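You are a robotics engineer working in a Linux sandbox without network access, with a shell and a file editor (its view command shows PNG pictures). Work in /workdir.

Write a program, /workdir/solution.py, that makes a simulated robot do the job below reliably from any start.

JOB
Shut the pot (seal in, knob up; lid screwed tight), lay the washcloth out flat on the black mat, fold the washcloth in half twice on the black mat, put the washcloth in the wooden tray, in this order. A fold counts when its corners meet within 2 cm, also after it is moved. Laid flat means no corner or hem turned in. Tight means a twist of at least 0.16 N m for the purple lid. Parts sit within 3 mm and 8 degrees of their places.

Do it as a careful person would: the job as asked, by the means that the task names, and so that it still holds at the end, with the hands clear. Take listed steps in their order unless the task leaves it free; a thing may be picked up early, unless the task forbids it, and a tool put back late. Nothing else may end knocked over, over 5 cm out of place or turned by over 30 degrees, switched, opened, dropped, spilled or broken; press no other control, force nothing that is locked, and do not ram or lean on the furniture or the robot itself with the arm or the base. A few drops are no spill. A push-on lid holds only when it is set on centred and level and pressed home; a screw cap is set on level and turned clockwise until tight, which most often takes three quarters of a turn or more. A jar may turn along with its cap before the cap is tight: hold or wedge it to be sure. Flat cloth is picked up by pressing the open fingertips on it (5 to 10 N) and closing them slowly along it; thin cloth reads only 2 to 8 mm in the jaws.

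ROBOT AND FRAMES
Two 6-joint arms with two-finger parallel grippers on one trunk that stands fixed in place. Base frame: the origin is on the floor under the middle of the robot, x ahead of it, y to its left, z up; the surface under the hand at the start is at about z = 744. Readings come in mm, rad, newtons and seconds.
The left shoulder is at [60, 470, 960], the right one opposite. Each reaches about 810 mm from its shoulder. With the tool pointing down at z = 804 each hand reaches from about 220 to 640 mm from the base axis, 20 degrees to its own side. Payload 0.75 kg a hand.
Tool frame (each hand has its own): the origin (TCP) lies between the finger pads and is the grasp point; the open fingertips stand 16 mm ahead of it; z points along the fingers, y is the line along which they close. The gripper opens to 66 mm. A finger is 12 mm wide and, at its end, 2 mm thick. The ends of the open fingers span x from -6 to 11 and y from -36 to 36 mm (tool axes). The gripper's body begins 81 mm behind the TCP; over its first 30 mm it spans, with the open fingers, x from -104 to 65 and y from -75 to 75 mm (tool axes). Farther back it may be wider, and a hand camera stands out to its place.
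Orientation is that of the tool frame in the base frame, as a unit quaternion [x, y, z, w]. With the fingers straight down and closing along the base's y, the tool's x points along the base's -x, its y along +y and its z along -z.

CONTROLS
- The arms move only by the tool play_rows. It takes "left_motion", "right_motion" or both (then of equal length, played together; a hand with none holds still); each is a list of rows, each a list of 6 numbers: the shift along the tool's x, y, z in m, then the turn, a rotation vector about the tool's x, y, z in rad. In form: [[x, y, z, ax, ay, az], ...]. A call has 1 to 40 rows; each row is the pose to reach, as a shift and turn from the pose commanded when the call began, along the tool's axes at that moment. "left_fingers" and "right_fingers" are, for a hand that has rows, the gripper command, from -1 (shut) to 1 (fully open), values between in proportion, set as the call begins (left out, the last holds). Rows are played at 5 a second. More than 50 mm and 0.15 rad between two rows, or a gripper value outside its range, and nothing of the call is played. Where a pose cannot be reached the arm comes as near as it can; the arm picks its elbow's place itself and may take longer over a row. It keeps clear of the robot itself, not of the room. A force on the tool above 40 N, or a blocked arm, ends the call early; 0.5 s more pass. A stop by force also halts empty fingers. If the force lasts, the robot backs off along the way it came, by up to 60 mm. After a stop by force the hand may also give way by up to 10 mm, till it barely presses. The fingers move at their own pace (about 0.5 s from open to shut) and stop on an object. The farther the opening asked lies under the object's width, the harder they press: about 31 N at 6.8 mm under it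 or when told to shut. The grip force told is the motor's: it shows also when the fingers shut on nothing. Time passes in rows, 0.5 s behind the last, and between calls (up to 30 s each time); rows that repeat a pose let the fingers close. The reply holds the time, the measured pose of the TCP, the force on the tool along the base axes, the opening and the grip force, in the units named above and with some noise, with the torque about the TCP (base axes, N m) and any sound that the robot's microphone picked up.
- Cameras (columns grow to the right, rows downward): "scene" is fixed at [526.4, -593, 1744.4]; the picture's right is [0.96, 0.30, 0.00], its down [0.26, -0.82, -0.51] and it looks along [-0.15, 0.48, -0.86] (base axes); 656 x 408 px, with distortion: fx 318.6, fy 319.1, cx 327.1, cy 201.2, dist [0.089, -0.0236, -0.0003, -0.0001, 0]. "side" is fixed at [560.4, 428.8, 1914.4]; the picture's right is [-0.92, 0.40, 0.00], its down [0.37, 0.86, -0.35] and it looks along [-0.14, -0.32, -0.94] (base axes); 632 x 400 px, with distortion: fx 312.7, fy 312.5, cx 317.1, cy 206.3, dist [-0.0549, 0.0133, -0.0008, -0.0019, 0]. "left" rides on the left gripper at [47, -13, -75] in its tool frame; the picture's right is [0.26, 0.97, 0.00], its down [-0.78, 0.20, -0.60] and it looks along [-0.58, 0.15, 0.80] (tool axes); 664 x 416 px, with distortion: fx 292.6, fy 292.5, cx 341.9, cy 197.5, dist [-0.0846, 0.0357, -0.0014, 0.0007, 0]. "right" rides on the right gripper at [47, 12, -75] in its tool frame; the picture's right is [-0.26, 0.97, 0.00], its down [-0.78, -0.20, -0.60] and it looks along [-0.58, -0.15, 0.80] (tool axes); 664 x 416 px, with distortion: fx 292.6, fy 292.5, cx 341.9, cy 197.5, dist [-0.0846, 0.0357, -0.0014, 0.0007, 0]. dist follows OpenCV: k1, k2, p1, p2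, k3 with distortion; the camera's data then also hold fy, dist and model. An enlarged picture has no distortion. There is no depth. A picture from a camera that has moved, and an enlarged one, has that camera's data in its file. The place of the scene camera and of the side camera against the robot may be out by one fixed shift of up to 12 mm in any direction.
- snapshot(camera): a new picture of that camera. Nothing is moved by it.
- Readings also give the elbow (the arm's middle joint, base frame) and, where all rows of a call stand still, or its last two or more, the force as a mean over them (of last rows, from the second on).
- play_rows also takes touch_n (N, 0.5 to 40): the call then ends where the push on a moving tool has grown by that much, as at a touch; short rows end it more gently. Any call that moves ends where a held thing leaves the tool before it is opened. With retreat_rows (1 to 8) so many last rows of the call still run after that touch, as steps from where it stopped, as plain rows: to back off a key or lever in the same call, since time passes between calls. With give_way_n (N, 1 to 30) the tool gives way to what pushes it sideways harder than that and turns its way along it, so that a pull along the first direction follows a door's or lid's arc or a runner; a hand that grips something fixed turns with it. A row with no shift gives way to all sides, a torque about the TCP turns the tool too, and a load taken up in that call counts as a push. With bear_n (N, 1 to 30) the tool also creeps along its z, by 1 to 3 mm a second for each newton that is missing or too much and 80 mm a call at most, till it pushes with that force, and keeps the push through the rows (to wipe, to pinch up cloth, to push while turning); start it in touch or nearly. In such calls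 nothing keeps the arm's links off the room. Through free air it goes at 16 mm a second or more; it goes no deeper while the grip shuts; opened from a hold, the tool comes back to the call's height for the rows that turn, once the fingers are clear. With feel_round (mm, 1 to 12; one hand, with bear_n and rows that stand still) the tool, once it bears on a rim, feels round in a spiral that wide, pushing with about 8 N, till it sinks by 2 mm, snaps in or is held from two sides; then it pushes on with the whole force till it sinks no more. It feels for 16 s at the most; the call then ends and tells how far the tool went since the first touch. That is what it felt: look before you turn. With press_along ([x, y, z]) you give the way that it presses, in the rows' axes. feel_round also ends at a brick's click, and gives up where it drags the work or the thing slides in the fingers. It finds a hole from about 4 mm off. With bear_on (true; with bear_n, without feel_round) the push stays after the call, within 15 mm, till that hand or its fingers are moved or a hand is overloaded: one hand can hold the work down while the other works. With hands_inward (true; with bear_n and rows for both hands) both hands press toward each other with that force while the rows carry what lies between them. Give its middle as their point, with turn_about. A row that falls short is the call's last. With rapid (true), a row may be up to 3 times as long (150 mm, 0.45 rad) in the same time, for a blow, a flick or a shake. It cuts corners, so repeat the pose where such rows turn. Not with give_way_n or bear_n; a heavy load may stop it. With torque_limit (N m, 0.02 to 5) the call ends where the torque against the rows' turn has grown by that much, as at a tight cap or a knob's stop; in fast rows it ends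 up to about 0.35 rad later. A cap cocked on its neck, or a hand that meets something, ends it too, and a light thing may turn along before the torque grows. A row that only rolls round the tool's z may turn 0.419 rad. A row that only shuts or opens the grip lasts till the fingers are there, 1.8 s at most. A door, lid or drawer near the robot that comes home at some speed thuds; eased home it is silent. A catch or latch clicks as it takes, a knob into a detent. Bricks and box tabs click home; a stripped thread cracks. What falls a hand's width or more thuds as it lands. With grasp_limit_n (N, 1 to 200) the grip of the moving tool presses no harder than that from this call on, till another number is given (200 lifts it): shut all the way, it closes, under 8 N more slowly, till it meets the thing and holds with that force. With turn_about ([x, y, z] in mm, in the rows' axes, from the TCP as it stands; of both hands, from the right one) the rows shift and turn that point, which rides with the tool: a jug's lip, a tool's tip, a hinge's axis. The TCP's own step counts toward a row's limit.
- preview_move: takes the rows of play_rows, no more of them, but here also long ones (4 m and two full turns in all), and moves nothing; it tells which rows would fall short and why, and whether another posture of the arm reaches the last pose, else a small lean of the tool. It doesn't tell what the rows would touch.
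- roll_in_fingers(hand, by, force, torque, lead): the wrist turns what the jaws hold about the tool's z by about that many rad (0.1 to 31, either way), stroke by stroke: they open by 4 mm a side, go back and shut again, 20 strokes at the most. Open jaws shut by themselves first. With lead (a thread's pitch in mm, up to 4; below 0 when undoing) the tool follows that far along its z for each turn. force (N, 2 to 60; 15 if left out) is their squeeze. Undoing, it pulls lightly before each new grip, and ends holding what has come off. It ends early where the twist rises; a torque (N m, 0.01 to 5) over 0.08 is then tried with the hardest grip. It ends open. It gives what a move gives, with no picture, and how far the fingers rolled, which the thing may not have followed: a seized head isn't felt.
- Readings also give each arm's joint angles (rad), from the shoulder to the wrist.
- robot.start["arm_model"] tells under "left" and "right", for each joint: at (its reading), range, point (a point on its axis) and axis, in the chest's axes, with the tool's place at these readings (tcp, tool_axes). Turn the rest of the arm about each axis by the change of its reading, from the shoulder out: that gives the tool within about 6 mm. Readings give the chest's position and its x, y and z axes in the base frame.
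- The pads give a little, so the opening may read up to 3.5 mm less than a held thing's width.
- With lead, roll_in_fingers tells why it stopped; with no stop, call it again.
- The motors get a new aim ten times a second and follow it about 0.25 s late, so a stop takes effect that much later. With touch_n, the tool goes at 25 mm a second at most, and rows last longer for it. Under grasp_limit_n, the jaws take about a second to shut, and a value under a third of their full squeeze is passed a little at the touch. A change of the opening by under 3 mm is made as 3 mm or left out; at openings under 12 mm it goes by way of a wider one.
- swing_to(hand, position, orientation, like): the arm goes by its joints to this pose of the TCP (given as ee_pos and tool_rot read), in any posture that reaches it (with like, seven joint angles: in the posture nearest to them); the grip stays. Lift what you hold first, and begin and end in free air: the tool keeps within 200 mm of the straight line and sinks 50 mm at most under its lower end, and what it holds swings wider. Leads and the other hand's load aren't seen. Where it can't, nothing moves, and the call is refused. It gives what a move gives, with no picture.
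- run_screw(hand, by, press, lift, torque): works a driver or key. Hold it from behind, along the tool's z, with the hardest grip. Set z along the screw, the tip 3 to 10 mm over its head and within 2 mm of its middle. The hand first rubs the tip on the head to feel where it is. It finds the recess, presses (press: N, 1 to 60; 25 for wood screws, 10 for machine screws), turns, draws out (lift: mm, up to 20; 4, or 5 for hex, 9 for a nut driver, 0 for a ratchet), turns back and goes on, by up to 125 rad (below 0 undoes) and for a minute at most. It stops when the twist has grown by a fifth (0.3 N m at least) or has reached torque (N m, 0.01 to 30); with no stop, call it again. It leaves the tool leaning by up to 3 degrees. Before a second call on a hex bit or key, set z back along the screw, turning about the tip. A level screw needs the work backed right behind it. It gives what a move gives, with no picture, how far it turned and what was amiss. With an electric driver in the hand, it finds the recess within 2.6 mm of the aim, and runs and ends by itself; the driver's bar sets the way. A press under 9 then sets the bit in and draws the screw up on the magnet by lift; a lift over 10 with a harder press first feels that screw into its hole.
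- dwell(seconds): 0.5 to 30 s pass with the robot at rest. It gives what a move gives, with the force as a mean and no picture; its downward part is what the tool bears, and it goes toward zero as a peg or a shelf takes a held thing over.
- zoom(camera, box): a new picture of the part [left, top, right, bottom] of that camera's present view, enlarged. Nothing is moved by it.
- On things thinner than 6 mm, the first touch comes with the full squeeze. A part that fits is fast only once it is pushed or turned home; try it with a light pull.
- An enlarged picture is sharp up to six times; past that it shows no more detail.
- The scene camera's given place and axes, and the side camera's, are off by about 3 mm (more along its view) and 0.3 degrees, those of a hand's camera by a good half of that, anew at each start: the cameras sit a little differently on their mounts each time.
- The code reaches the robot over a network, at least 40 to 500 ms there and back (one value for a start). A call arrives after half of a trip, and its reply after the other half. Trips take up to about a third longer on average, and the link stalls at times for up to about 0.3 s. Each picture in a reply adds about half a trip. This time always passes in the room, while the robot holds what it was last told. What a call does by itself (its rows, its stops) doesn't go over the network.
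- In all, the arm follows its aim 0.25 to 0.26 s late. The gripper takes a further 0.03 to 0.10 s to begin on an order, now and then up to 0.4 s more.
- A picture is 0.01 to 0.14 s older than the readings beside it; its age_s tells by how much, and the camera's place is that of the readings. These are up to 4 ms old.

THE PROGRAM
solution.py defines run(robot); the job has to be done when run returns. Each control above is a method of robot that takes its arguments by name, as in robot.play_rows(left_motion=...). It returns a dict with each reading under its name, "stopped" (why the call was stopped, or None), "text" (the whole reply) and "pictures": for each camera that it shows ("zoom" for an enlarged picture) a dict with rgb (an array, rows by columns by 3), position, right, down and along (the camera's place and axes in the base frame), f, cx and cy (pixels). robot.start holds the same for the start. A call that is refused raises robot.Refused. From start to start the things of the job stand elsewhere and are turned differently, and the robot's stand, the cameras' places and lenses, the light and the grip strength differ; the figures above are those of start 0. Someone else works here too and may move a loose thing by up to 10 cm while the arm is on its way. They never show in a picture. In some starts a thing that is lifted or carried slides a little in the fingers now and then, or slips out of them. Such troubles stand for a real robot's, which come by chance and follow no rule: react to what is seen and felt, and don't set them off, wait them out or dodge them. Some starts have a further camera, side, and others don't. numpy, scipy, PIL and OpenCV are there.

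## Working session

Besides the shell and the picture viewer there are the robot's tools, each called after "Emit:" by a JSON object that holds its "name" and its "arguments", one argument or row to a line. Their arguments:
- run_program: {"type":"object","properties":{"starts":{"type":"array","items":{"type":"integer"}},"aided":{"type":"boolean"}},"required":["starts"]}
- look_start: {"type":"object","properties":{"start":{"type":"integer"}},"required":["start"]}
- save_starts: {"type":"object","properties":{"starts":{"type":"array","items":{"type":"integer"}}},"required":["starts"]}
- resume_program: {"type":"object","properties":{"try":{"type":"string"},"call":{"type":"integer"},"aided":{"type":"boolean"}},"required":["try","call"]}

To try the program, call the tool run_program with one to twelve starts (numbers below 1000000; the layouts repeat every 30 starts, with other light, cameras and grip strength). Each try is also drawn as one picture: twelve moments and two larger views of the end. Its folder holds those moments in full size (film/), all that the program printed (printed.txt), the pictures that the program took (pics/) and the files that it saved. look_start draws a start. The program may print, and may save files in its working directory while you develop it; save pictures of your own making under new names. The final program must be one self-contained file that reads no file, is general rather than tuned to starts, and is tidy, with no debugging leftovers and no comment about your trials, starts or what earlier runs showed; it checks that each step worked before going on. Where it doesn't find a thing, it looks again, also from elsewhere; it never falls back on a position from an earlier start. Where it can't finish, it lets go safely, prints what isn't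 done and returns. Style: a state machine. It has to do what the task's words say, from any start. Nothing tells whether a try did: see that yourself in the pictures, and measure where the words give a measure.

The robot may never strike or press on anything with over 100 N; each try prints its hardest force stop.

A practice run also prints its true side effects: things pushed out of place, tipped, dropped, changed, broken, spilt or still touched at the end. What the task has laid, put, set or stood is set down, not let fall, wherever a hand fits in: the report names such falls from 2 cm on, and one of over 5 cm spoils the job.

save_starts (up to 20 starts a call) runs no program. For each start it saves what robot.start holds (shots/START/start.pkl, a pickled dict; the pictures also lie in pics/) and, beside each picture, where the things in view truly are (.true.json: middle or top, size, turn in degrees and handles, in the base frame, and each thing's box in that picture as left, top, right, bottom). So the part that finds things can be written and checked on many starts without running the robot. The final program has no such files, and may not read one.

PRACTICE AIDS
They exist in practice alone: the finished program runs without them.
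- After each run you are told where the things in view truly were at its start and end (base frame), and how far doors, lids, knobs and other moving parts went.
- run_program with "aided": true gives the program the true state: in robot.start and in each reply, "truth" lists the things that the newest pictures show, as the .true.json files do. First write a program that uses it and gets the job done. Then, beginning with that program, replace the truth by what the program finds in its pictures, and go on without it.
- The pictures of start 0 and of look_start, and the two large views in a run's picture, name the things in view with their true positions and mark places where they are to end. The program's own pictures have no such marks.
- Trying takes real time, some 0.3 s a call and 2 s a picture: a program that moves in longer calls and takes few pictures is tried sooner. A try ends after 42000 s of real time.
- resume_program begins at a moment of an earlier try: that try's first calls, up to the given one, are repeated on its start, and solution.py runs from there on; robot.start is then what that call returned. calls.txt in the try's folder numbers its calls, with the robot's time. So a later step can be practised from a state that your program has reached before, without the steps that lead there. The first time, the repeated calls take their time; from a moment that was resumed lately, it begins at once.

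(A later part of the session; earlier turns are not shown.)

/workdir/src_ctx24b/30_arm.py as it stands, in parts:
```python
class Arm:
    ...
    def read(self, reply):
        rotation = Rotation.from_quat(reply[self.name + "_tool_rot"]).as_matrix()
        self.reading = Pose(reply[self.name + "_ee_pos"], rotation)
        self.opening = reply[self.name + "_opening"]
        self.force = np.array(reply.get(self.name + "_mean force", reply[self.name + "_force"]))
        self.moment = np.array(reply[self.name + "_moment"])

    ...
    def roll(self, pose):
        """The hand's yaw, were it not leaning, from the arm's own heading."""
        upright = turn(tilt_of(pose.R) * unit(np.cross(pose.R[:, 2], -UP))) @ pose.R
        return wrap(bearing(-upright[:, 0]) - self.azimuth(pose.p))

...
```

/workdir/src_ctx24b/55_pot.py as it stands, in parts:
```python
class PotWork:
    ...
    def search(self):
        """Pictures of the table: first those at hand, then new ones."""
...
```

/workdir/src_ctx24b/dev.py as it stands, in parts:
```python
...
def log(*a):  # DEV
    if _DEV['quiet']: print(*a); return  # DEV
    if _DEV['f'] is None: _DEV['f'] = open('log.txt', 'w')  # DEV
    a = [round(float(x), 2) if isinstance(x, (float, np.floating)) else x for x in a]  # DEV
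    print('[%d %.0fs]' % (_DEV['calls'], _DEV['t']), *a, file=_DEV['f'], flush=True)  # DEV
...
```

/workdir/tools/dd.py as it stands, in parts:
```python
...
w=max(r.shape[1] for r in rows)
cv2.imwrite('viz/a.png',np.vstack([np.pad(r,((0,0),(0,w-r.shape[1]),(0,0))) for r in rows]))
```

```bash
cd /workdir && sed -n 262,275p runs/221_start143/log.txt | cut -c1-230; grep -n "sheet" runs/221_start151/log.txt | cut -c1-200 | tail -30; ls runs/221_start143 | grep "d30\|d31\|d52\|d53"
```

```text
[300 532s] tray [ 462.1 -310.9] -9.0 1.35
[301 536s]   carried right 5.2 [ 402.7 -369.5   14.7] off [0.2 4.5 2.7] yaw -9.0 tilt 0.85
[302 536s] REL in tray BR [482,-252,3] TR-BR [0,5,2] BL [488,-248,7] TL-BL [3,1,-2] BL-BR [6,4,4] ALL 10.5 xy 10.3
[305 540s] STATE look_into_tray 1
[308 544s] view area 0.24 [([470, -397], 80, 1.0, [150, 144]), ([496, -249], 91, 1.0, [132, 144])]
[308 544s] cloth [[483, -247, 5], [491, -246, 4], [489, -248, 7], [482, -252, 3]] open 0.26 top 21.0 pairs 5 all 11
[308 544s] sheet [ 404.5 -308.3] sides [163.5 147.6 142.2 147.4] fill 0.949 gaps [ 5.4 14.7  2.7  1.4] share 0.243 blunt [14. 25. 12. 15.] turn -8.99
[309 544s] REL stowed BR [482,-252,3] TR-BR [1,5,2] BL [489,-248,7] TL-BL [2,2,-3] BL-BR [7,4,4] ALL 10.9 xy 10.8
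[310 544s] CORNER [310] [ 492.4 -247.5] 752.0
[311 544s] view area 0.25 [([469, -398], 78, 1.0, [144, 150]), ([488, -250], 96, 0.9, [144, 144])]
[314 547s] tray [ 458.1 -310.9] -9.0 1.1
[314 547s] SLIP [-6.1  0.1] yaw -1.4
[314 547s] TROUBLE look_into_tray the folds have come apart
[315 547s] STATE find_cloth 3
318:[361 617s] sheet [492.   39.4] sides [132.4 107.2 197.8 103.3] fill 1.227 gaps [2.8 6.  2.2 8.8] share 0.231 blunt [20. 17. 13. 16.] turn 39.82
337:[386 667s] sheet [494.6   5.8] sides [128.1 139.3 197.6 102.3] fill 1.075 gaps [3.4 1.1 9.3 7. ] share 0.225 blunt [15. 19.  9. 18.] turn 41.71
356:[411 717s] sheet [487.6  -6.4] sides [122.8 173.2 119.7  97.4] fill 1.182 gaps [11.5  1.1  3.6  1.1] share 0.193 blunt [31.  6. 13.  8.] turn -40.82
375:[436 764s] sheet [463.7  31.1] sides [ 74.4 142.5 169.4 152.9] fill 1.034 gaps [ 2.8  1.5 25.   7.8] share 0.201 blunt [12. 15. 17. 15.] turn -5.34
419:[486 880s] sheet [511.5   6. ] sides [292.8 296.8 293.4 277.5] fill 0.988 gaps [2.5 6.5 1.2 7.8] share 0.949 blunt [18. 12. 15. 12.] turn 1.22
429:[499 916s] sheet [510.3   7.2] sides [289.  296.5 293.8 277.9] fill 0.989 gaps [2.1 6.9 1.3 3.8] share 0.943 blunt [17. 10. 15. 11.] turn 1.46
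439:[512 947s] sheet [510.1   6.5] sides [288.4 296.4 291.9 277.8] fill 0.985 gaps [2.9 5.8 1.9 3.8] share 0.935 blunt [18. 11. 15. 13.] turn 1.46
458:[530 980s] sheet [503.9  -9.2] sides [278.5 296.6 296.4 278.2] fill 1.005 gaps [1.4 9.3 2.2 5.5] share 0.946 blunt [18. 12. 13. 11.] turn 0.0
469:[547 1019s] sheet [492.3  -5.4] sides [295.3 290.9 286.6 274.1] fill 0.993 gaps [1.2 7.7 1.  2.4] share 0.931 blunt [17. 10. 15. 11.] turn 0.45
479:[560 1055s] sheet [490.5  -5.7] sides [291.6 292.8 282.4 275.6] fill 0.982 gaps [2.2 7.9 2.  2.7] share 0.913 blunt [15. 10. 15. 11.] turn 1.15
498:[578 1089s] sheet [494.7 -11.2] sides [276.5 268.5 300.6 291.6] fill 0.990 gaps [6.7 0.7 7.3 2.5] share 0.911 blunt [24.  8. 15. 13.] turn -0.83
511:[599 1137s] sheet [484.7  -7. ] sides [294.4 273.4 290.3 288.3] fill 1.007 gaps [3.9 8.  0.9 3.2] share 0.943 blunt [19. 25. 11. 12.] turn 0.5
521:[612 1164s] sheet [483.8  -6.5] sides [294.7 274.3 294.1 289.1] fill 1.009 gaps [3.7 8.9 1.3 3.2] share 0.955 blunt [18. 22. 11. 12.] turn 0.52
570:[671 1288s] sheet [499.2 -17.1] sides [290.2 287.1 272.4 284.2] fill 1.014 gaps [1.1 0.8 3.7 1. ] share 0.929 blunt [10.  8. 13. 13.] turn -1.53
581:[688 1325s] sheet [492.1 -20.1] sides [288.6 286.8 275.1 287.3] fill 1.010 gaps [1.2 0.5 1.2 0.9] share 0.931 blunt [11.  9. 13. 14.] turn -2.34
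592:[705 1361s] sheet [484.5 -24.1] sides [286.6 286.6 274.  286.6] fill 1.012 gaps [1.6 0.4 1.3 0.9] share 0.926 blunt [10.  9. 17. 13.] turn -4.11
611:[723 1396s] sheet [499.6  -0.8] sides [293.2 278.2 274.6 285.5] fill 1.013 gaps [0.8 0.5 2.2 1.5] share 0.924 blunt [10.  8.  8. 12.] turn -0.47
622:[740 1432s] sheet [488.9  -6.5] sides [287.9 286.4 277.  285.9] fill 1.000 gaps [1.3 0.4 4.7 2.4] share 0.921 blunt [11.  8. 15. 12.] turn -2.59
633:[757 1468s] sheet [483.2  -9.7] sides [288.3 287.5 277.5 285.5] fill 1.000 gaps [0.9 0.5 4.  2.1] share 0.923 blunt [10. 10. 13. 12.] turn -3.71
652:[775 1502s] sheet [506.1  -2.2] sides [291.1 288.1 278.7 288.1] fill 1.010 gaps [1.6 0.3 1.7 1.9] share 0.945 blunt [10.  8. 11. 11.] turn 0.0
663:[792 1538s] sheet [499.6  -4.4] sides [289.5 286.  277.6 287.4] fill 1.011 gaps [0.9 0.1 0.8 1.4] share 0.937 blunt [10.  9. 11. 13.] turn 0.0
674:[809 1574s] sheet [492.4  -9.8] sides [287.3 285.7 276.8 286.4] fill 1.005 gaps [0.5 0.6 0.1 2.4] share 0.924 blunt [10.  9. 11. 12.] turn -1.49
730:[877 1709s] sheet [494.7   1.9] sides [290.8 301.9 290.1 281.4] fill 0.981 gaps [ 1.  13.2  7.6  2.1] share 0.948 blunt [15. 12. 26. 10.] turn -0.8
739:[890 1738s] sheet [495.6   2. ] sides [290.5 297.  287.8 281.4] fill 0.989 gaps [ 0.7 10.8  2.   2.1] share 0.943 blunt [13. 11. 19. 10.] turn -0.04
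744:[895 1742s] sheet [495.5   2. ] sides [290.4 297.7 287.7 281.2] fill 0.988 gaps [ 1.  11.3  2.2  2.8] share 0.943 blunt [15.  8. 19. 10.] turn -0.31
763:[913 1775s] sheet [507.3 -14.1] sides [294.  287.4 290.3 284. ] fill 0.997 gaps [1.  6.3 5.6 1.7] share 0.950 blunt [13. 12. 16.  9.] turn 1.16
773:[926 1802s] sheet [507.  -14.5] sides [293.7 290.5 291.8 284.1] fill 0.995 gaps [1.3 5.3 5.7 2.1] share 0.955 blunt [15. 11. 21. 10.] turn 0.98
794:[947 1836s] sheet [415.7 -62.1] sides [146.4 294.8 147.7 291.6] fill 1.001 gaps [0.3 1.1 6.  3.6] share 0.492 blunt [15.  8. 10. 17.] turn 0.0
834:[996 1907s] sheet [437.4  -1. ] sides [144.4 137.7 147.4 149.6] fill 1.006 gaps [5.3 3.  1.3 1.2] share 0.240 blunt [15. 13. 12. 11.] turn 12.53
858:[1027 1955s] sheet [ 558.9 -425.2] sides [145.5 141.5 148.4 142. ] fill 0.959 gaps [3.4 1.5 4.2 5.2] share 0.228 blunt [13. 10. 13. 12.] turn 19.09
d308_view.jpg
d311_view.jpg
d315_trouble.jpg
d318_view.jpg
d522_hang.jpg
d526_view.jpg
d529_own.jpg
d530_view.jpg
```

```bash
cd /workdir && cat > tools/stack.py <<'E'
import cv2, numpy as np, sys, os
H=int(os.environ.get('H',260)); W=1500
ims=[]
for f in sys.argv[1:]:
    i=cv2.imread(f); i=cv2.resize(i,(min(W,int(i.shape[1]*H/i.shape[0])),H)); cv2.putText(i,f.split('start')[-1][:14],(3,12),0,.4,(255,255,255)); ims.append(i)
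rows=[[]]
for i in ims:
    if sum(j.shape[1] for j in rows[-1])+i.shape[1]>W: rows.append([])
    rows[-1].append(i)
rows=[np.hstack(r) for r in rows]; w=max(r.shape[1] for r in rows)
cv2.imwrite('viz/a.png',np.vstack([np.pad(r,((0,0),(0,w-r.shape[1]),(0,0))) for r in rows]))
E
python3 tools/stack.py runs/221_start143/d308_view.jpg runs/221_start143/d311_view.jpg runs/221_start143/d526_view.jpg runs/221_start143/d530_view.jpg runs/221_start151/d663_view.jpg; grep -n "STATE\|TROUBLE" runs/221_start151/log.txt | awk '{printf "%s %s%s; ", $4,$5,$2}'; grep "cloth \[" runs/221_start151/log.txt | sed -n '/^\[486/,/^\[926/p' | grep "open 0.9" | cut -c1-200
```

```text
survey 10s]; look_into_pot 123s]; insert_seal 129s]; look_into_pot 261s]; press_seal 163s]; set_lid_on 190s]; turn_lid 1117s]; turn_lid 2144s]; find_cloth 1178s]; judge_cloth 1186s]; trail 1186s]; find_cloth 2226s]; judge_cloth 2235s]; trail 2235s]; stretch 1273s]; lay 1328s]; judge_cloth 3358s]; groom 1358s]; judge_cloth 4363s]; groom 2363s]; judge_cloth 5390s]; lay 2400s]; judge_cloth 6423s]; groom 3423s]; judge_cloth 7450s]; fold_once 1450s]; fold_twice 1484s]; fold_twice the557s]; find_cloth 3557s]; judge_cloth 8567s]; trail 3567s]; find_cloth 4608s]; judge_cloth 9617s]; trail 4617s]; find_cloth 5659s]; judge_cloth 10667s]; trail 5667s]; find_cloth 6708s]; judge_cloth 11717s]; trail 6717s]; find_cloth 7756s]; judge_cloth 12764s]; trail 7764s]; stretch 2801s]; lay 3849s]; judge_cloth 13880s]; groom 4880s]; judge_cloth 14916s]; groom 5916s]; judge_cloth 15947s]; lay 4957s]; judge_cloth 16980s]; groom 6980s]; judge_cloth 171019s]; groom 71019s]; judge_cloth 181055s]; lay 51066s]; judge_cloth 191089s]; groom 81089s]; judge_cloth 201137s]; groom 91137s]; judge_cloth 211164s]; trail 81164s]; stretch 31202s]; lay 61258s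]; judge_cloth 221288s]; groom 101288s]; judge_cloth 231325s]; groom 111325s]; judge_cloth 241361s]; lay 71371s]; judge_cloth 251396s]; groom 121396s]; judge_cloth 261432s]; groom 131432s]; judge_cloth 271468s]; lay 81479s]; judge_cloth 281502s]; groom 141502s]; judge_cloth 291538s]; groom 151538s]; judge_cloth 301574s]; trail 91574s]; stretch 41611s]; lay 91678s]; judge_cloth 311709s]; groom 161709s]; judge_cloth 321738s]; groom 171738s]; judge_cloth 331742s]; lay 101753s]; judge_cloth 341775s]; groom 181775s]; judge_cloth 351802s]; fold_once 21802s]; fold_twice 21836s]; stow 11907s]; look_into_tray 11951s]; [499 916s] cloth [[360, 148, 10], [365, -142, 6], [659, -133, 9], [648, 157, 1]] open 0.99 top 10.0 pairs 290 all 412
[512 947s] cloth [[360, 148, 10], [365, -142, 6], [658, -133, 9], [649, 156, 1]] open 0.98 top 10.0 pairs 290 all 412
[520 957s] cloth [[372, 146, 1], [368, -135, 13], [658, -133, 9], [648, 157, 1]] open 0.96 top 15.0 pairs 290 all 405
[530 980s] cloth [[362, 137, 6], [350, -154, 9], [646, -152, 10], [645, 139, 1]] open 0.98 top 14.0 pairs 291 all 416
[547 1019s] cloth [[342, 139, 7], [349, -150, 9], [639, -146, 10], [634, 143, 1]] open 0.97 top 11.0 pairs 289 all 412
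[560 1055s] cloth [[342, 139, 7], [349, -150, 10], [634, -146, 9], [630, 140, 1]] open 0.96 top 11.0 pairs 288 all 408
[568 1066s] cloth [[342, 139, 7], [349, -150, 10], [615, -134, 23], [623, 132, 2]] open 0.95 top 23.0 pairs 281 all 393
[578 1089s] cloth [[635, 140, 1], [637, -156, 1], [339, -141, 1], [348, 125, 1]] open 0.95 top 18.0 pairs 296 all 408
[599 1137s] cloth [[625, 150, 1], [632, -146, 1], [339, -149, 1], [347, 136, 1]] open 0.99 top 13.0 pairs 293 all 414
[620 1179s] cloth [[617, 153, 1], [632, -143, 1], [334, -148, 1], [348, 140, 3]] open 0.97 top 15.0 pairs 296 all 413
[671 1288s] cloth [[652, 124, 11], [359, 139, 5], [349, -154, 8], [636, -152, 14]] open 0.98 top 18.0 pairs 293 all 411
[688 1325s] cloth [[649, 119, 11], [358, 138, 5], [336, -157, 4], [625, -158, 13]] open 0.98 top 17.0 pairs 292 all 417
[705 1361s] cloth [[644, 111, 11], [356, 137, 4], [324, -156, 5], [613, -166, 13]] open 0.98 top 17.0 pairs 289 all 417
[713 1371s] cloth [[644, 111, 11], [358, 132, 9], [339, -158, 15], [613, -166, 13]] open 0.96 top 17.0 pairs 287 all 407
[723 1396s] cloth [[651, 146, 10], [355, 148, 4], [353, -138, 11], [639, -135, 14]] open 0.98 top 18.0 pairs 286 all 412
[740 1432s] cloth [[645, 134, 10], [355, 150, 4], [336, -144, 11], [621, -144, 14]] open 0.98 top 18.0 pairs 291 all 416
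[757 1468s] cloth [[642, 128, 10], [352, 150, 4], [326, -144, 9], [613, -149, 14]] open 0.97 top 18.0 pairs 291 all 417
[765 1479s] cloth [[642, 128, 10], [354, 146, 3], [334, -145, 16], [612, -149, 14]] open 0.95 top 18.0 pairs 289 all 412
[775 1502s] cloth [[654, 149, 10], [359, 149, 5], [359, -147, 5], [650, -134, 14]] open 0.98 top 17.0 pairs 295 all 418
[792 1538s] cloth [[651, 143, 10], [358, 147, 3], [351, -149, 7], [639, -138, 14]] open 0.99 top 18.0 pairs 293 all 419
[809 1574s] cloth [[647, 133, 10], [355, 145, 3], [338, -150, 7], [627, -145, 14]] open 0.97 top 18.0 pairs 292 all 419
[817 1588s] cloth [[633, 136, 11], [348, 133, 26], [335, -145, 4], [625, -143, 14]] open 0.95 top 26.0 pairs 279 all 410
[877 1709s] cloth [[348, 151, 1], [641, 150, 1], [639, -142, 1], [352, -135, 11]] open 0.99 top 11.0 pairs 292 all 413
[890 1738s] cloth [[348, 151, 1], [641, 150, 1], [639, -142, 1], [349, -142, 9]] open 0.99 top 9.0 pairs 293 all 413
[903 1753s] cloth [[358, 149, 12], [641, 150, 1], [639, -142, 1], [352, -140, 12]] open 0.99 top 13.0 pairs 287 all 410[ WARN:0@0.011] global loadsave.cpp:275 findDecoder imread_('runs/221_start151/d663_view.jpg'): can't open/read file: check file path/integrity
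Traceback (most recent call last):
  File "/workdir/tools/stack.py", line 5, in <module>
    i=cv2.imread(f); i=cv2.resize(i,(min(W,int(i.shape[1]*H/i.shape[0])),H)); cv2.putText(i,f.split('start')[-1][:14],(3,12),0,.4,(255,255,255)); ims.append(i)
                                               ^^^^^^^
AttributeError: 'NoneType' object has no attribute 'shape'
```

View /workdir/viz/a.png

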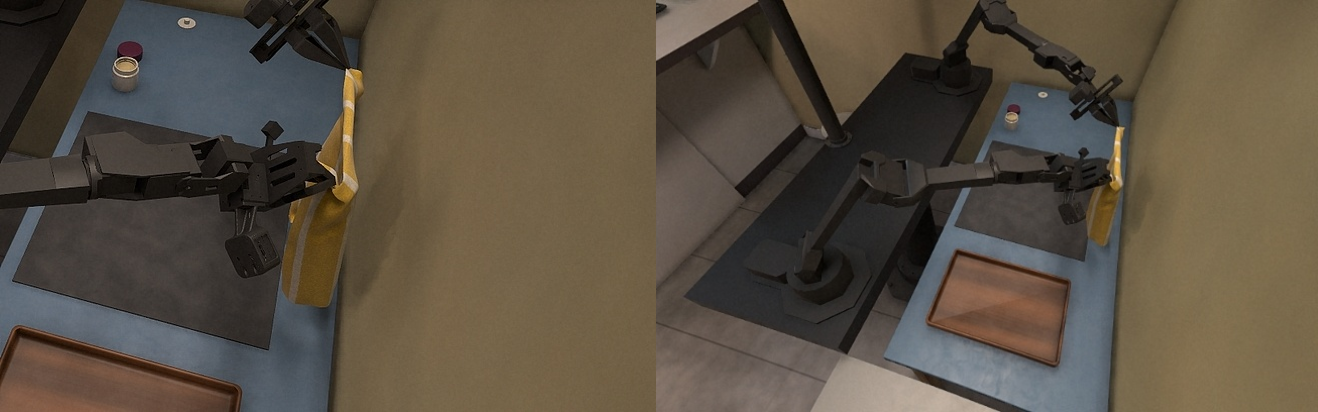

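```bash
cd /workdir && python3 tools/stack.py runs/221_start143/d308_view.jpg runs/221_start143/d311_view.jpg runs/221_start143/d526_view.jpg runs/221_start143/d530_view.jpg runs/221_start151/d792_view.jpg; grep -n -B6 "TROUBLE fold_twice" runs/221_start151/log.txt | cut -c1-220
```

```text
288-[316 546s] REL placed BR [513,70,7] TR-BR [-14,9,2] BL [508,70,30] TL-BL [2,1,-1] BL-BR [-5,0,23] ALL 24.6 xy 16.6
289-[325 557s] view area 0.22 [([512, 79], 93, 0.8, [144, 132])]
290-[325 557s] cloth [[510, 80, 5], [511, 78, 6], [513, 71, 1], [497, 82, 1]] open 0.26 top 28.0 pairs 14 all 19
291-[325 557s] sheet [453.9   0.8] sides [147.5 121.6 147.5 141.8] fill 1.019 gaps [5.5 1.7 1.6 2.9] share 0.225 blunt [15. 13. 15. 11.] turn 10.61
292-[326 557s] REL fold2 BR [513,71,1] TR-BR [-16,11,0] BL [511,78,6] TL-BL [-1,2,-1] BL-BR [-2,7,5] ALL 19.4 xy 19.4
293-[328 557s] CORNER [327, 328] [513.4  80.5] 749.5
294:[328 557s] TROUBLE fold_twice the second fold is not neat
```

View /workdir/viz/a.png

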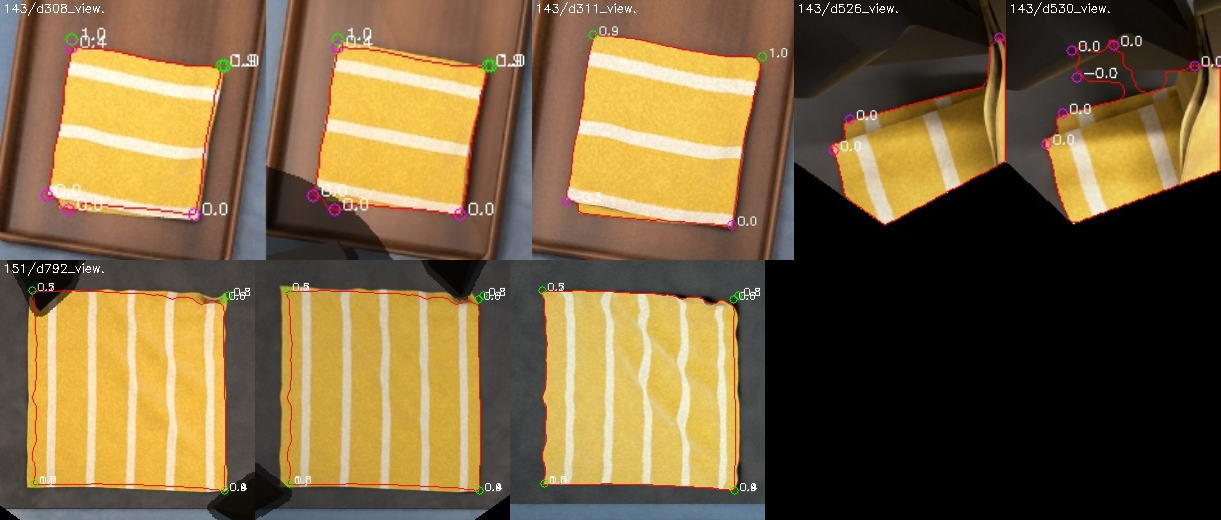

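```bash
cd /workdir && cat > tools/fl.py <<'E'
import glob,re,sys,numpy as np
np.set_printoptions(precision=0,suppress=True,linewidth=200)
num=lambda s: np.array([float(x) for x in s.split()])
for r in sys.argv[2:]:
  for f in sorted(glob.glob('runs/%s_*/log.txt'%r)):
    L=open(f).read().split('\n'); cl=None; st=None
    for i,l in enumerate(L):
        m=re.search(r'STATE (\w+) (\d+)',l)
        if m: st=m.group(1)+m.group(2)
        m=re.search(r'cloth (\[\[.*\]\]) open ([\d.]+) top ([\d.]+)',l)
        if m: cl=(np.array(eval(m.group(1))),float(m.group(2)),float(m.group(3)))
        m=re.search(r'\[(\d+) .*sheet .* sides \[(.*?)\] fill ([\d.]+) gaps \[(.*?)\] share ([\d.]+) blunt \[(.*?)\]',l)
        if m and cl:
            nxt=next((x for x in L[i+1:] if ('STATE' in x and 'judge' not in x) or 'TROUBLE' in x or 'END' in x),'')
            c=cl[0]; d=np.linalg.norm(c[:,None]-c,axis=2)
            if sys.argv[1]=='flat' and st.startswith(('lay','groom')) and 'fold_once' in nxt:
                print(f[5:-8].replace('start',''),m.group(1),st,'share',m.group(5),'sides',num(m.group(2)),'blunt',num(m.group(6)).max(),'| open',cl[1],'top',cl[2],'true sides',np.linalg.norm((c-np.roll(c,1,0))[:,:2],axis=1),'z',c[:,2])
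            if sys.argv[1]=='tray' and st.startswith('look_into_tray') or sys.argv[1]=='mat' and st.startswith('fold_twice'):
                s=next((x for x in L[i+1:i+9] if 'SLIP' in x),''); s=re.search(r'SLIP \[(.*?)\]',s)
                print(f[5:-8].replace('start',''),m.group(1),'sides',num(m.group(2))-148,'fill',m.group(3),'gaps',num(m.group(4)),'slip %.0f'%np.linalg.norm(num(s.group(1))) if s else '','| ALL %.0f'%d.max(),'X' if 'TROUBLE' in nxt else '')
E
python3 tools/fl.py flat 220 221; python3 tools/fl.py tray 220 221;  python3 tools/fl.py mat 220 221
```

```text
220_120 249 lay2 share 0.982 sides [294. 289. 293. 292.] blunt 17.0 | open 0.99 top 12.0 true sides [290. 292. 285. 294.] z [ 9 12  7  1]
220_123 171 lay3 share 0.985 sides [300. 299. 296. 294.] blunt 13.0 | open 1.0 top 7.0 true sides [296. 295. 297. 294.] z [1 4 4 1]
220_124 135 lay1 share 0.975 sides [297. 295. 297. 288.] blunt 19.0 | open 0.98 top 9.0 true sides [292. 289. 294. 289.] z [1 3 7 9]
220_125 85 lay1 share 0.988 sides [296. 296. 292. 295.] blunt 15.0 | open 1.0 top 7.0 true sides [292. 290. 296. 298.] z [7 1 1 4]
220_125 281 lay2 share 0.981 sides [292. 295. 294. 295.] blunt 15.0 | open 0.99 top 7.0 true sides [290. 294. 293. 293.] z [4 2 2 7]
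220_126 102 lay2 share 0.970 sides [296. 291. 290. 292.] blunt 19.0 | open 0.99 top 9.0 true sides [292. 291. 281. 291.] z [1 1 5 3]
220_128 157 groom1 share 0.961 sides [286. 284. 293. 290.] blunt 17.0 | open 0.98 top 12.0 true sides [295. 293. 292. 288.] z [ 1 12 12  5]
220_129 98 groom1 share 0.979 sides [296. 294. 297. 282.] blunt 24.0 | open 0.97 top 12.0 true sides [294. 289. 289. 284.] z [ 6 12  6  1]
220_132 84 lay1 share 0.993 sides [291. 298. 297. 296.] blunt 18.0 | open 1.0 top 9.0 true sides [294. 295. 290. 293.] z [1 9 4 2]
220_133 166 lay1 share 0.986 sides [298. 295. 298. 291.] blunt 15.0 | open 1.0 top 5.0 true sides [294. 295. 297. 293.] z [5 4 1 1]
220_134 167 groom3 share 0.973 sides [292. 290. 293. 287.] blunt 13.0 | open 1.0 top 14.0 true sides [288. 289. 297. 297.] z [ 2  1  3 14]
220_135 85 lay1 share 0.992 sides [297. 295. 291. 294.] blunt 16.0 | open 1.0 top 10.0 true sides [291. 296. 291. 289.] z [ 3  6 10  1]
220_137 143 lay1 share 0.986 sides [290. 292. 298. 292.] blunt 17.0 | open 0.99 top 10.0 true sides [294. 282. 297. 297.] z [4 7 7 3]
220_137 324 groom1 share 0.988 sides [294. 297. 289. 290.] blunt 15.0 | open 1.0 top 14.0 true sides [287. 289. 292. 295.] z [1 3 8 1]
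221_140 196 lay1 share 1.006 sides [299. 297. 296. 295.] blunt 16.0 | open 1.0 top 7.0 true sides [294. 289. 294. 297.] z [4 7 3 4]
221_141 196 groom1 share 0.957 sides [292. 281. 294. 288.] blunt 15.0 | open 0.99 top 13.0 true sides [297. 266. 290. 292.] z [1 1 1 5]
221_141 427 groom2 share 0.964 sides [282. 291. 291. 286.] blunt 17.0 | open 0.99 top 15.0 true sides [290. 274. 281. 291.] z [ 3 14  4 10]
221_142 363 lay3 share 1.002 sides [308. 298. 296. 296.] blunt 15.0 | open 0.99 top 12.0 true sides [296. 288. 296. 293.] z [9 1 2 5]
221_143 207 lay1 share 0.994 sides [304. 299. 295. 290.] blunt 15.0 | open 1.0 top 7.0 true sides [297. 296. 298. 295.] z [7 5 1 3]
221_143 471 lay3 share 0.994 sides [302. 298. 295. 296.] blunt 17.0 | open 1.0 top 17.0 true sides [293. 283. 292. 296.] z [ 7 17  1  4]
221_143 652 groom1 share 0.979 sides [298. 300. 295. 293.] blunt 17.0 | open 0.98 top 14.0 true sides [293. 295. 287. 296.] z [1 1 6 7]
221_143 836 lay5 share 0.983 sides [304. 295. 295. 287.] blunt 17.0 | open 0.99 top 9.0 true sides [292. 289. 295. 294.] z [1 1 6 4]
221_143 965 lay7 share 0.986 sides [300. 297. 295. 291.] blunt 19.0 | open 1.0 top 10.0 true sides [289. 292. 294. 289.] z [ 6  7 10  1]
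221_143 1166 groom2 share 0.987 sides [302. 299. 293. 282.] blunt 21.0 | open 1.0 top 14.0 true sides [282. 292. 295. 285.] z [7 5 8 1]
221_144 224 lay1 share 0.982 sides [295. 297. 298. 287.] blunt 15.0 | open 0.99 top 8.0 true sides [287. 294. 290. 292.] z [3 5 1 4]
221_145 286 lay1 share 0.995 sides [295. 297. 295. 294.] blunt 15.0 | open 1.0 top 9.0 true sides [295. 294. 293. 293.] z [4 3 9 1]
221_146 234 groom1 share 0.968 sides [298. 293. 294. 286.] blunt 15.0 | open 0.99 top 9.0 true sides [295. 292. 293. 295.] z [9 2 1 5]
221_147 201 groom1 share 0.963 sides [297. 289. 290. 293.] blunt 15.0 | open 1.0 top 7.0 true sides [292. 297. 296. 296.] z [4 7 1 1]
221_147 485 groom5 share 0.959 sides [291. 288. 287. 301.] blunt 17.0 | open 0.98 top 18.0 true sides [280. 296. 290. 285.] z [10  8  1 18]
221_148 186 lay1 share 0.988 sides [298. 300. 298. 288.] blunt 17.0 | open 0.99 top 14.0 true sides [282. 294. 294. 296.] z [1 7 5 1]
221_148 383 lay2 share 0.995 sides [294. 299. 302. 291.] blunt 15.0 | open 0.99 top 13.0 true sides [289. 295. 298. 286.] z [ 8  5  1 13]
221_148 636 lay4 share 0.989 sides [292. 299. 299. 288.] blunt 15.0 | open 1.0 top 10.0 true sides [294. 295. 286. 293.] z [1 6 2 4]
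221_149 185 lay1 share 0.994 sides [295. 302. 294. 293.] blunt 15.0 | open 1.0 top 7.0 true sides [293. 293. 292. 294.] z [1 7 3 1]
221_151 251 groom3 share 0.955 sides [296. 292. 294. 283.] blunt 16.0 | open 1.0 top 6.0 true sides [298. 296. 292. 297.] z [1 1 1 4]
221_151 926 groom18 share 0.955 sides [294. 290. 292. 284.] blunt 21.0 | open 1.0 top 12.0 true sides [294. 297. 295. 294.] z [ 1  1  1 12]
221_152 248 lay2 share 0.991 sides [295. 299. 295. 292.] blunt 14.0 | open 0.99 top 11.0 true sides [289. 294. 290. 294.] z [11  5  1  1]
221_152 415 groom1 share 0.986 sides [294. 298. 297. 291.] blunt 17.0 | open 0.99 top 12.0 true sides [294. 290. 286. 294.] z [ 1  1  4 12]
221_152 539 lay6 share 0.978 sides [298. 295. 294. 287.] blunt 15.0 | open 0.98 top 17.0 true sides [286. 289. 285. 295.] z [ 5 17  8  1]
220_120 350 sides [ 7. -3. -6. -2.] fill 1.007 gaps [4. 8. 0. 2.] slip 10 | ALL 18 
220_123 276 sides [ 2. -5. -2. -2.] fill 1.002 gaps [3. 4. 3. 3.] slip 7 | ALL 12 
220_124 236 sides [ 2. -0.  2. -3.] fill 0.987 gaps [3. 2. 2. 8.] slip 7 | ALL 11 
220_125 186 sides [ 7. -2. -4. 19.] fill 0.979 gaps [14.  2.  3.  6.] slip 28 | ALL 27 X
220_125 386 sides [ 6.  3. -3. -2.] fill 0.983 gaps [3. 9. 4. 2.] slip 9 | ALL 15 
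220_126 203 sides [  6.  -5.  -1. -12.] fill 1.011 gaps [0. 7. 2. 4.] slip 4 | ALL 12 
220_128 258 sides [ 3. -4. -1.  1.] fill 0.972 gaps [4. 2. 1. 6.] slip 3 | ALL 20 
220_129 199 sides [ 2. -4.  0. -3.] fill 0.988 gaps [2. 3. 4. 4.] slip 7 | ALL 10 
220_132 189 sides [-1. -3.  2.  2.] fill 0.985 gaps [2. 5. 2. 6.] slip 4 | ALL 15 
220_133 267 sides [ 1. -2. -4.  5.] fill 0.999 gaps [4. 1. 3. 2.] slip 7 | ALL 17 
220_134 268 sides [-3. -6. -2. -4.] fill 0.977 gaps [3. 3. 2. 2.] slip 9 | ALL 9 
220_135 186 sides [ 2. -2. -0.  2.] fill 0.980 gaps [4. 4. 2. 4.] slip 10 | ALL 11 
220_137 425 sides [ 2. -3.  0.  1.] fill 0.968 gaps [3. 6. 3. 4.] slip 7 | ALL 16 
221_140 297 sides [ 6. -2.  0.  0.] fill 0.965 gaps [3. 5. 4. 4.] slip 3 | ALL 17 
221_141 528 sides [ 2. -5. -1. -3.] fill 0.993 gaps [3. 1. 2. 3.] slip 10 | ALL 19 
221_142 464 sides [4. 1. 4. 4.] fill 0.983 gaps [5. 4. 4. 4.] slip 12 | ALL 19 
221_143 308 sides [16. -0. -6. -1.] fill 0.949 gaps [ 5. 15.  3.  1.] slip 6 | ALL 11 X
221_143 1066 sides [11. -2. -6. 18.] fill 0.960 gaps [14.  7.  3.  3.] slip 26 | ALL 33 X
221_143 1267 sides [-1. -5. -4.  0.] fill 0.982 gaps [4. 1. 3. 3.] slip 5 | ALL 18 
221_144 325 sides [ 4. -0. -1.  1.] fill 0.985 gaps [2. 6. 1. 3.] slip 3 | ALL 12 
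221_145 391 sides [  3. -11.   1.  -5.] fill 0.988 gaps [2. 5. 2. 4.] slip 9 | ALL 11 
221_146 335 sides [ 8. -5. -3. -0.] fill 0.980 gaps [2. 6. 2. 4.] slip 2 | ALL 13 
221_147 302 sides [ -6. -15. -15.  20.] fill 1.028 gaps [ 3. 10.  2. 10.] slip 38 | ALL 36 X
221_147 586 sides [  0. -10.  -7.  -9.] fill 1.005 gaps [2. 4. 3. 2.] slip 6 | ALL 13 
221_148 287 sides [  4.   2. -18.   9.] fill 0.991 gaps [13.  4.  5.  3.] slip 31 | ALL 33 X
221_148 484 sides [  0.  -2. -12.  10.] fill 1.017 gaps [10.  1.  2.  1.] slip 24 | ALL 26 X
221_148 737 sides [-2.  3.  2.  1.] fill 0.987 gaps [2. 3. 4. 1.] slip 7 | ALL 14 
221_149 286 sides [6. 1. 1. 1.] fill 0.974 gaps [2. 6. 2. 4.] slip 3 | ALL 12 
221_151 1027 sides [-2. -6.  0. -6.] fill 0.959 gaps [3. 2. 4. 5.] slip 8 | ALL 19 
221_152 640 sides [ 1.  1. -3.  2.] fill 0.987 gaps [4. 1. 3. 5.] slip 11 | ALL 18 
220_120 319 sides [-3. -6.  2.  9.] fill 0.999 gaps [12.  2.  3.  2.]  | ALL 21 
220_123 245 sides [  5. -15.   6.   4.] fill 0.991 gaps [13.  5.  2.  3.]  | ALL 20 
220_124 205 sides [-6.  3.  1. -8.] fill 1.021 gaps [4. 2. 2. 2.]  | ALL 8 
220_125 155 sides [ -0. -14.   1.   5.] fill 1.014 gaps [11.  1.  2.  2.]  | ALL 21 
220_125 355 sides [ 5. -6.  0.  3.] fill 0.998 gaps [12.  2.  5.  2.]  | ALL 24 
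220_126 172 sides [  7. -11.   2.  -1.] fill 0.994 gaps [5. 5. 1. 3.]  | ALL 13 
220_128 227 sides [-2. -3.  2. -3.] fill 0.991 gaps [5. 4. 2. 2.]  | ALL 13 
220_129 168 sides [ 8. -5.  3. -1.] fill 0.997 gaps [6. 2. 4. 2.]  | ALL 12 
220_132 158 sides [ 3. -9.  2.  1.] fill 0.998 gaps [12.  2.  3.  3.]  | ALL 20 
220_133 236 sides [-3. -9.  0. -8.] fill 1.025 gaps [3. 3. 4. 0.]  | ALL 13 
220_134 237 sides [ 1. -6.  0. -4.] fill 1.000 gaps [4. 6. 2. 2.]  | ALL 8 
220_135 155 sides [ 2. -2.  3.  4.] fill 0.980 gaps [5. 2. 3. 2.]  | ALL 11 
220_137 226 sides [10. -6. 20. -8.] fill 1.061 gaps [4. 6. 2. 2.]  | ALL 142 X
220_137 394 sides [-3. -5.  1.  9.] fill 1.006 gaps [10.  1.  3.  1.]  | ALL 16 
221_140 266 sides [ 7. -4.  2.  4.] fill 0.982 gaps [7. 2. 2. 4.]  | ALL 13 
221_141 497 sides [-1.  3.  6. -4.] fill 0.973 gaps [4. 5. 4. 2.]  | ALL 18 
221_142 433 sides [-1.  4.  6. -2.] fill 1.002 gaps [3. 4. 3. 1.]  | ALL 16 
221_143 277 sides [12. -5.  4.  0.] fill 0.961 gaps [6. 9. 1. 2.]  | ALL 14 
221_143 541 sides [ 57. -22.   7. -36.] fill 1.213 gaps [1. 2. 1. 2.]  | ALL 84 X
221_143 1035 sides [-2.  0.  2. -0.] fill 0.982 gaps [3. 2. 2. 3.]  | ALL 24 
221_143 1236 sides [-0.  1.  4.  0.] fill 0.985 gaps [2. 2. 1. 6.]  | ALL 23 
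221_144 294 sides [ 5. -1.  3.  4.] fill 0.997 gaps [8. 2. 2. 2.]  | ALL 16 
221_145 360 sides [  4. -20.   7.  -5.] fill 1.005 gaps [8. 1. 2. 4.]  | ALL 14 
221_146 304 sides [  6. -16.   3.  -0.] fill 0.984 gaps [5. 3. 3. 1.]  | ALL 13 
221_147 271 sides [-8. -8. -0.  4.] fill 0.980 gaps [5. 5. 2. 2.]  | ALL 17 
221_147 555 sides [-3. -7.  0.  7.] fill 0.975 gaps [12.  3.  4.  1.]  | ALL 19 
221_148 256 sides [ 0. -2.  6.  5.] fill 0.991 gaps [12.  2.  4.  1.]  | ALL 23 
221_148 453 sides [ 1. -2.  3. -1.] fill 1.004 gaps [7. 3. 2. 1.]  | ALL 25 
221_148 706 sides [-1. -3.  3.  2.] fill 1.007 gaps [4. 2. 1. 4.]  | ALL 17 
221_149 255 sides [ 7. -3.  1.  4.] fill 0.991 gaps [6. 3. 2. 2.]  | ALL 11 
221_151 325 sides [ -0. -26.  -0.  -6.] fill 1.019 gaps [6. 2. 2. 3.]  | ALL 19 X
221_151 996 sides [ -4. -10.  -1.   2.] fill 1.006 gaps [5. 3. 1. 1.]  | ALL 13 
221_152 609 sides [-4. -1.  4.  0.] fill 0.993 gaps [5. 1. 4. 3.]  | ALL 20 
```

```bash
cd /workdir && cat > tools/st8.py <<'E'
import glob,re,sys,numpy as np
np.set_printoptions(precision=0,suppress=True,linewidth=200)
a=np.array([[np.cos(.25),np.sin(.25)],[-np.sin(.25),np.cos(.25)]])
num=lambda s: np.array([float(x) for x in s.split()])
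def parse(l): return {k:np.array(eval(x),float) for k,x in re.findall(r' (BR|BL|TR-BR|TL-BL|BL-BR) (\[[^]]*\])',l)}
F=lambda v:'%3.0f,%3.0f'%tuple(v[:2])
for r in sys.argv[1:]:
  for f in sorted(glob.glob('runs/%s_*/log.txt'%r)):
    for l in open(f):
        m=re.search(r'notch \[(.*?)\] at \[(.*?)\]',l)
        if m: outer=num(m.group(2))-num(m.group(1))/2
        m=re.search(r'carried left ([\d.]+) \[(.*?)\] off \[(.*?)\]',l)
        if m: op,nip,off=m.group(1),num(m.group(2)),num(m.group(3))
        if 'REL hang' in l: v=parse(l); hang=v['BL']-nip,v['BL']+v['TL-BL']-nip
        if 'REL tail' in l: vt=parse(l)
        if 'REL placed' in l:
            v=parse(l); cur=(f[5:-8].replace('start',''),l.split()[0],'seen-BR',F(a@(outer-v['BR'][:2])),'t',F(a@v['TR-BR'][:2]),'BRmoved',F(a@(v['BR']-vt['BR'])[:2]),'off',F(a@off[:2]),'nip-seen',F(a@(nip[:2]-outer)),'BL-nip',F(a@(v['BL']-nip)[:2]),'%3.0f'%(v['BL']-nip)[2],'B',F(a@(v['BL']-v['BR'])[:2]),op); vp=v
        if 'REL fold2' in l:
            v=parse(l); print(*cur,'rel',F(a@(v['BL']-vp['BL'])[:2]),'=> BL-nip',F(a@(v['BL']-nip)[:2]),'B',F(a@(v['BL']-v['BR'])[:2]))
E
python3 tools/st8.py 220 221
```

```text
220_120 [310 seen-BR   0, -1 t  -9, 14 BRmoved   0,  0 off  -2, -1 nip-seen -17,-22 BL-nip  12, 20  21 B  -4, -3 2.6 rel   4,  7 => BL-nip  16, 27 B  -1,  3
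220_123 [236 seen-BR  -1, -3 t  -7, 16 BRmoved   0,  0 off  -3, -1 nip-seen -17,-21 BL-nip  14, 19  22 B  -4, -5 2.7 rel   8,  9 => BL-nip  21, 28 B   3,  4
220_124 [196 seen-BR  -0,  0 t  -4,  5 BRmoved   0,  0 off  -3, -1 nip-seen -16,-22 BL-nip   3, 19  21 B -13, -3 2.4 rel  10,  5 => BL-nip  14, 23 B  -3,  1
220_125 [146 seen-BR  -1, -4 t  -6, 12 BRmoved   0,  1 off  -2, -3 nip-seen -17,-22 BL-nip  15, 20  18 B  -3, -7 2.6 rel   8,  5 => BL-nip  23, 25 B   5, -1
220_125 [346 seen-BR  -2, -5 t -11,  9 BRmoved   0,  0 off  -1, -2 nip-seen -17,-21 BL-nip  19, 18  19 B  -0, -8 2.6 rel   5,  4 => BL-nip  24, 21 B   5, -4
220_126 [163 seen-BR  -1, -2 t  -4, -3 BRmoved   0,  0 off   1, -3 nip-seen -14,-24 BL-nip  17, 12  14 B   3,-14 2.5 rel   5, 11 => BL-nip  22, 23 B   8, -3
220_128 [218 seen-BR   0,  3 t  -3, -0 BRmoved   0,  0 off   1, -4 nip-seen -13,-25 BL-nip   6, 10  10 B  -6,-12 2.4 rel   9,  8 => BL-nip  16, 18 B   3, -4
220_129 [159 seen-BR   1,  0 t  -3, -1 BRmoved   0,  0 off   1, -3 nip-seen -13,-24 BL-nip  16,  7  10 B   3,-16 2.4 rel   4,  9 => BL-nip  20, 17 B   7, -7
220_132 [149 seen-BR  -1, -2 t  -9, 12 BRmoved   0,  0 off  -1,  1 nip-seen -17,-19 BL-nip  14, 18  21 B  -4, -3 2.2 rel   4,  7 => BL-nip  18, 25 B   0,  4
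220_133 [227 seen-BR  -4, 10 t  -3, 12 BRmoved   0,  0 off  -3, -5 nip-seen -18,-24 BL-nip  15, 19  18 B  -7,  4 2.3 rel   4,  8 => BL-nip  19, 27 B  -3, 12
220_134 [228 seen-BR   2,  4 t   1,  5 BRmoved   0,  0 off  -1, -5 nip-seen -15,-26 BL-nip  14, 14  18 B   1, -8 2.6 rel   4, 10 => BL-nip  17, 25 B   5,  3
220_135 [146 seen-BR   0,  5 t  -0,  3 BRmoved   0,  1 off  -0, -4 nip-seen -13,-26 BL-nip  15, 14  15 B   2, -7 2.7 rel   3, 11 => BL-nip  18, 24 B   4,  3
220_137 [385 seen-BR   0, -2 t  -6,  5 BRmoved  -1,  1 off  -7, -1 nip-seen -20,-22 BL-nip  14, 18  18 B  -6, -7 2.4 rel   5,  5 => BL-nip  19, 22 B  -1, -1
221_140 [257 seen-BR   3,  2 t   4,  4 BRmoved   0,  0 off  -0, -4 nip-seen -14,-25 BL-nip  18, 13  16 B   7,-10 2.6 rel   5, 10 => BL-nip  22, 23 B  10,  0
221_141 [488 seen-BR   2,  6 t   1,  7 BRmoved   0,  0 off  -1, -4 nip-seen -15,-25 BL-nip   2, 18  19 B -11, -0 2.2 rel   4,  8 => BL-nip   6, 27 B  -7,  8
221_142 [424 seen-BR  -2, -1 t  -2,  8 BRmoved   0,  0 off  -2, -1 nip-seen -15,-22 BL-nip   8, 20  20 B  -9, -3 2.6 rel   3, 11 => BL-nip  11, 31 B  -6,  8
221_143 [268 seen-BR  -1,  7 t  -3,  9 BRmoved   0,  0 off   1, -4 nip-seen -12,-25 BL-nip  16, 19  16 B   3,  0 2.4 rel   1,  8 => BL-nip  17, 27 B   4,  8
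221_143 [532 seen-BR  50,-35 t -15, 14 BRmoved   0,  0 off  -2, -0 nip-seen -22,-16 BL-nip  13, 13  14 B  41,-37 2.4 rel   4, -3 => BL-nip  17, 10 B  45,-40
221_143 [1026 seen-BR  11, 17 t   8, 19 BRmoved   0,  0 off   1, -4 nip-seen -12,-25 BL-nip  10, 18  14 B   9, 10 2.4 rel   3,  8 => BL-nip  14, 26 B  12, 19
221_143 [1227 seen-BR  17, 16 t  16, 15 BRmoved   0,  0 off  -0, -4 nip-seen -14,-25 BL-nip   9, 13  11 B  12,  3 2.4 rel   3,  8 => BL-nip  12, 21 B  15, 12
221_144 [285 seen-BR  -1, -1 t  -6,  6 BRmoved   0,  0 off   1, -3 nip-seen -13,-24 BL-nip  14, 11  10 B   0,-15 2.4 rel   5, 10 => BL-nip  19, 21 B   5, -4
221_145 [351 seen-BR  -2, -2 t  -8,  8 BRmoved   0,  0 off  -1,  3 nip-seen -16,-17 BL-nip  18, 16  18 B   0, -3 2.2 rel   1,  7 => BL-nip  19, 23 B   1,  4
221_146 [295 seen-BR  -2,  4 t  -4,  2 BRmoved   0,  0 off  -2, -0 nip-seen -13,-23 BL-nip  16, 18  17 B   1, -0 2.6 rel   6,  5 => BL-nip  22, 23 B   6,  5
221_147 [262 seen-BR  -2, 10 t  -2, 13 BRmoved   0,  0 off  -4,  1 nip-seen -18,-20 BL-nip  14, 19  16 B  -6,  9 2.6 rel   4,  3 => BL-nip  18, 22 B  -2, 12
221_147 [546 seen-BR  -3, -4 t -10, 12 BRmoved   0,  0 off  -2, -2 nip-seen -16,-22 BL-nip  16, 20  16 B  -3, -7 2.4 rel   4,  3 => BL-nip  20, 23 B   1, -3
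221_148 [247 seen-BR  -2, -1 t -10, 10 BRmoved   0,  1 off   1, -7 nip-seen -13,-28 BL-nip   9, 13  14 B  -6,-16 2.6 rel   9,  7 => BL-nip  18, 20 B   3, -9
221_148 [444 seen-BR  -2, -2 t  -7,  7 BRmoved   0,  0 off   2, -0 nip-seen -11,-21 BL-nip  13,  6   6 B  -1,-17 2.4 rel   3,  2 => BL-nip  15,  8 B   1,-15
221_148 [697 seen-BR  -2,  0 t  -2,  5 BRmoved   0,  0 off   1, -5 nip-seen -13,-26 BL-nip  18,  8  10 B   3,-17 2.6 rel   2, 10 => BL-nip  20, 18 B   5, -8
221_149 [246 seen-BR  -1, -2 t  -5,  2 BRmoved   0,  0 off   0, -3 nip-seen -14,-23 BL-nip  17, 12  16 B   2,-13 2.5 rel   5, 10 => BL-nip  22, 22 B   7, -3
221_151 [316 seen-BR   0, -1 t -11, 12 BRmoved   0,  0 off  -2,  2 nip-seen -18,-17 BL-nip  13, 20  18 B  -5,  1 2.4 rel   5,  7 => BL-nip  17, 27 B  -0,  7
221_151 [987 seen-BR  -1, -2 t  -7, -3 BRmoved   0,  0 off  -4,  1 nip-seen -20,-19 BL-nip  15, 14  15 B  -6, -7 2.6 rel   3,  8 => BL-nip  18, 21 B  -3,  1
221_152 [600 seen-BR  -1, 21 t  -4, 17 BRmoved   0,  0 off  -0, -2 nip-seen -12,-24 BL-nip  10, 17  18 B  -3, 14 2.6 rel   2,  5 => BL-nip  12, 22 B  -3, 16
```

```bash
cd /workdir && grep -h -B5 "TROUBLE.*slipped" runs/221_*/log.txt | grep -v "told\|cloth \[\|checkpoint" | cut -c1-210
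```

```text
[208 405s]    stopped: stopped in row 4 (right hand): the held thing left the tool; the commanded pose is now the measured one
[208 405s]   carried left 2.0 [612.2 154.   67.4] off [ 337.1   -4.6 -212.6] yaw -15.55 tilt 21.56
[208 405s]   carried right 0.0 [ 415.6 -119.6   60.4] off [ 140.5   54.3 -219.6] yaw 161.19 tilt 3.5
[208 405s] TROUBLE stretch the cloth slipped or the hand was stopped
--
[283 555s]    stopped: stopped in row 20 (right hand): the held thing left the tool; the commanded pose is now the measured one
[283 555s]   carried left 1.5 [471.1 139.3 304.8] off [-239.9   -0.7  -15.2] yaw -90.0 tilt 15.25
[283 555s]   carried right 0.9 [ 471.  -142.5  307.6] off [-240.    -2.5  -12.4] yaw 90.0 tilt 11.66
[283 555s] TROUBLE lay the cloth slipped or the hand was stopped
--
[871 1618s]   close look right [320.  190.6] [4.8 3.1] err [-135.6    1.8]
[873 1623s]   landed right [329.6 177.7   1.5] off [1.6 4.  2.6] yaw 90.0 lean [ 5.  37.2] roll 3.92 [ -7.3 -12.5  11.2]
[874 1630s]   shut right 3.8 moved [0.7 5.  2.4] roll 3.83 [-5.6 -6.8  9.3]
[876 1632s]   carried right 0.0 [331.4 181.5  57.8] off [ 1.1 -1.2 -4.2] yaw 90.0 tilt 46.22
[876 1632s] TROUBLE fold_twice the cloth slipped or the hand was stopped
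--
[150 280s]    stopped: stopped in row 4 (right hand): the held thing left the tool; the commanded pose is now the measured one
[150 280s]   carried left 2.4 [569.8 217.7  69.4] off [ 303.4  -45.8 -210.6] yaw -3.59 tilt 4.59
[150 280s]   carried right 0.0 [351.2  -5.6  55.2] off [  84.7   45.3 -224.8] yaw 143.68 tilt 3.23
[150 280s] TROUBLE stretch the cloth slipped or the hand was stopped
--
[178 310s]    stopped: stopped in row 4 (right hand): the held thing left the tool; the commanded pose is now the measured one
[178 310s]   carried left 2.5 [630.9 160.9  68.8] off [ 320.2   -8.2 -211.2] yaw -5.25 tilt 28.42
[178 310s]   carried right 0.0 [413.  -76.7  55.6] off [ 102.3   78.5 -224.4] yaw 138.91 tilt 3.56
[178 310s] TROUBLE stretch the cloth slipped or the hand was stopped
--
[220 398s]    stopped: stopped in row 4 (left hand): the held thing left the tool; the commanded pose is now the measured one
[220 398s]   carried right 2.1 [ 634.4 -121.4   73.1] off [ 323.3   13.7 -206.9] yaw 2.92 tilt 30.21
[220 398s]   carried left 0.0 [430.3  76.2  64.1] off [ 119.2  -82.7 -215.9] yaw -181.24 tilt 3.6
[220 398s] TROUBLE stretch the cloth slipped or the hand was stopped
--
[571 1119s]    stopped: stopped in row 17 (right hand): the held thing left the tool; the commanded pose is now the measured one
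[571 1119s]   carried left 1.8 [559.8 178.  176. ] off [-151.2   38.  -144. ] yaw 90.0 tilt 11.27
[571 1119s]   carried right 0.0 [452.2 -20.8 179.9] off [-258.8  119.2 -140.1] yaw 84.27 tilt 23.74
[571 1119s] TROUBLE lay the cloth slipped or the hand was stopped
```

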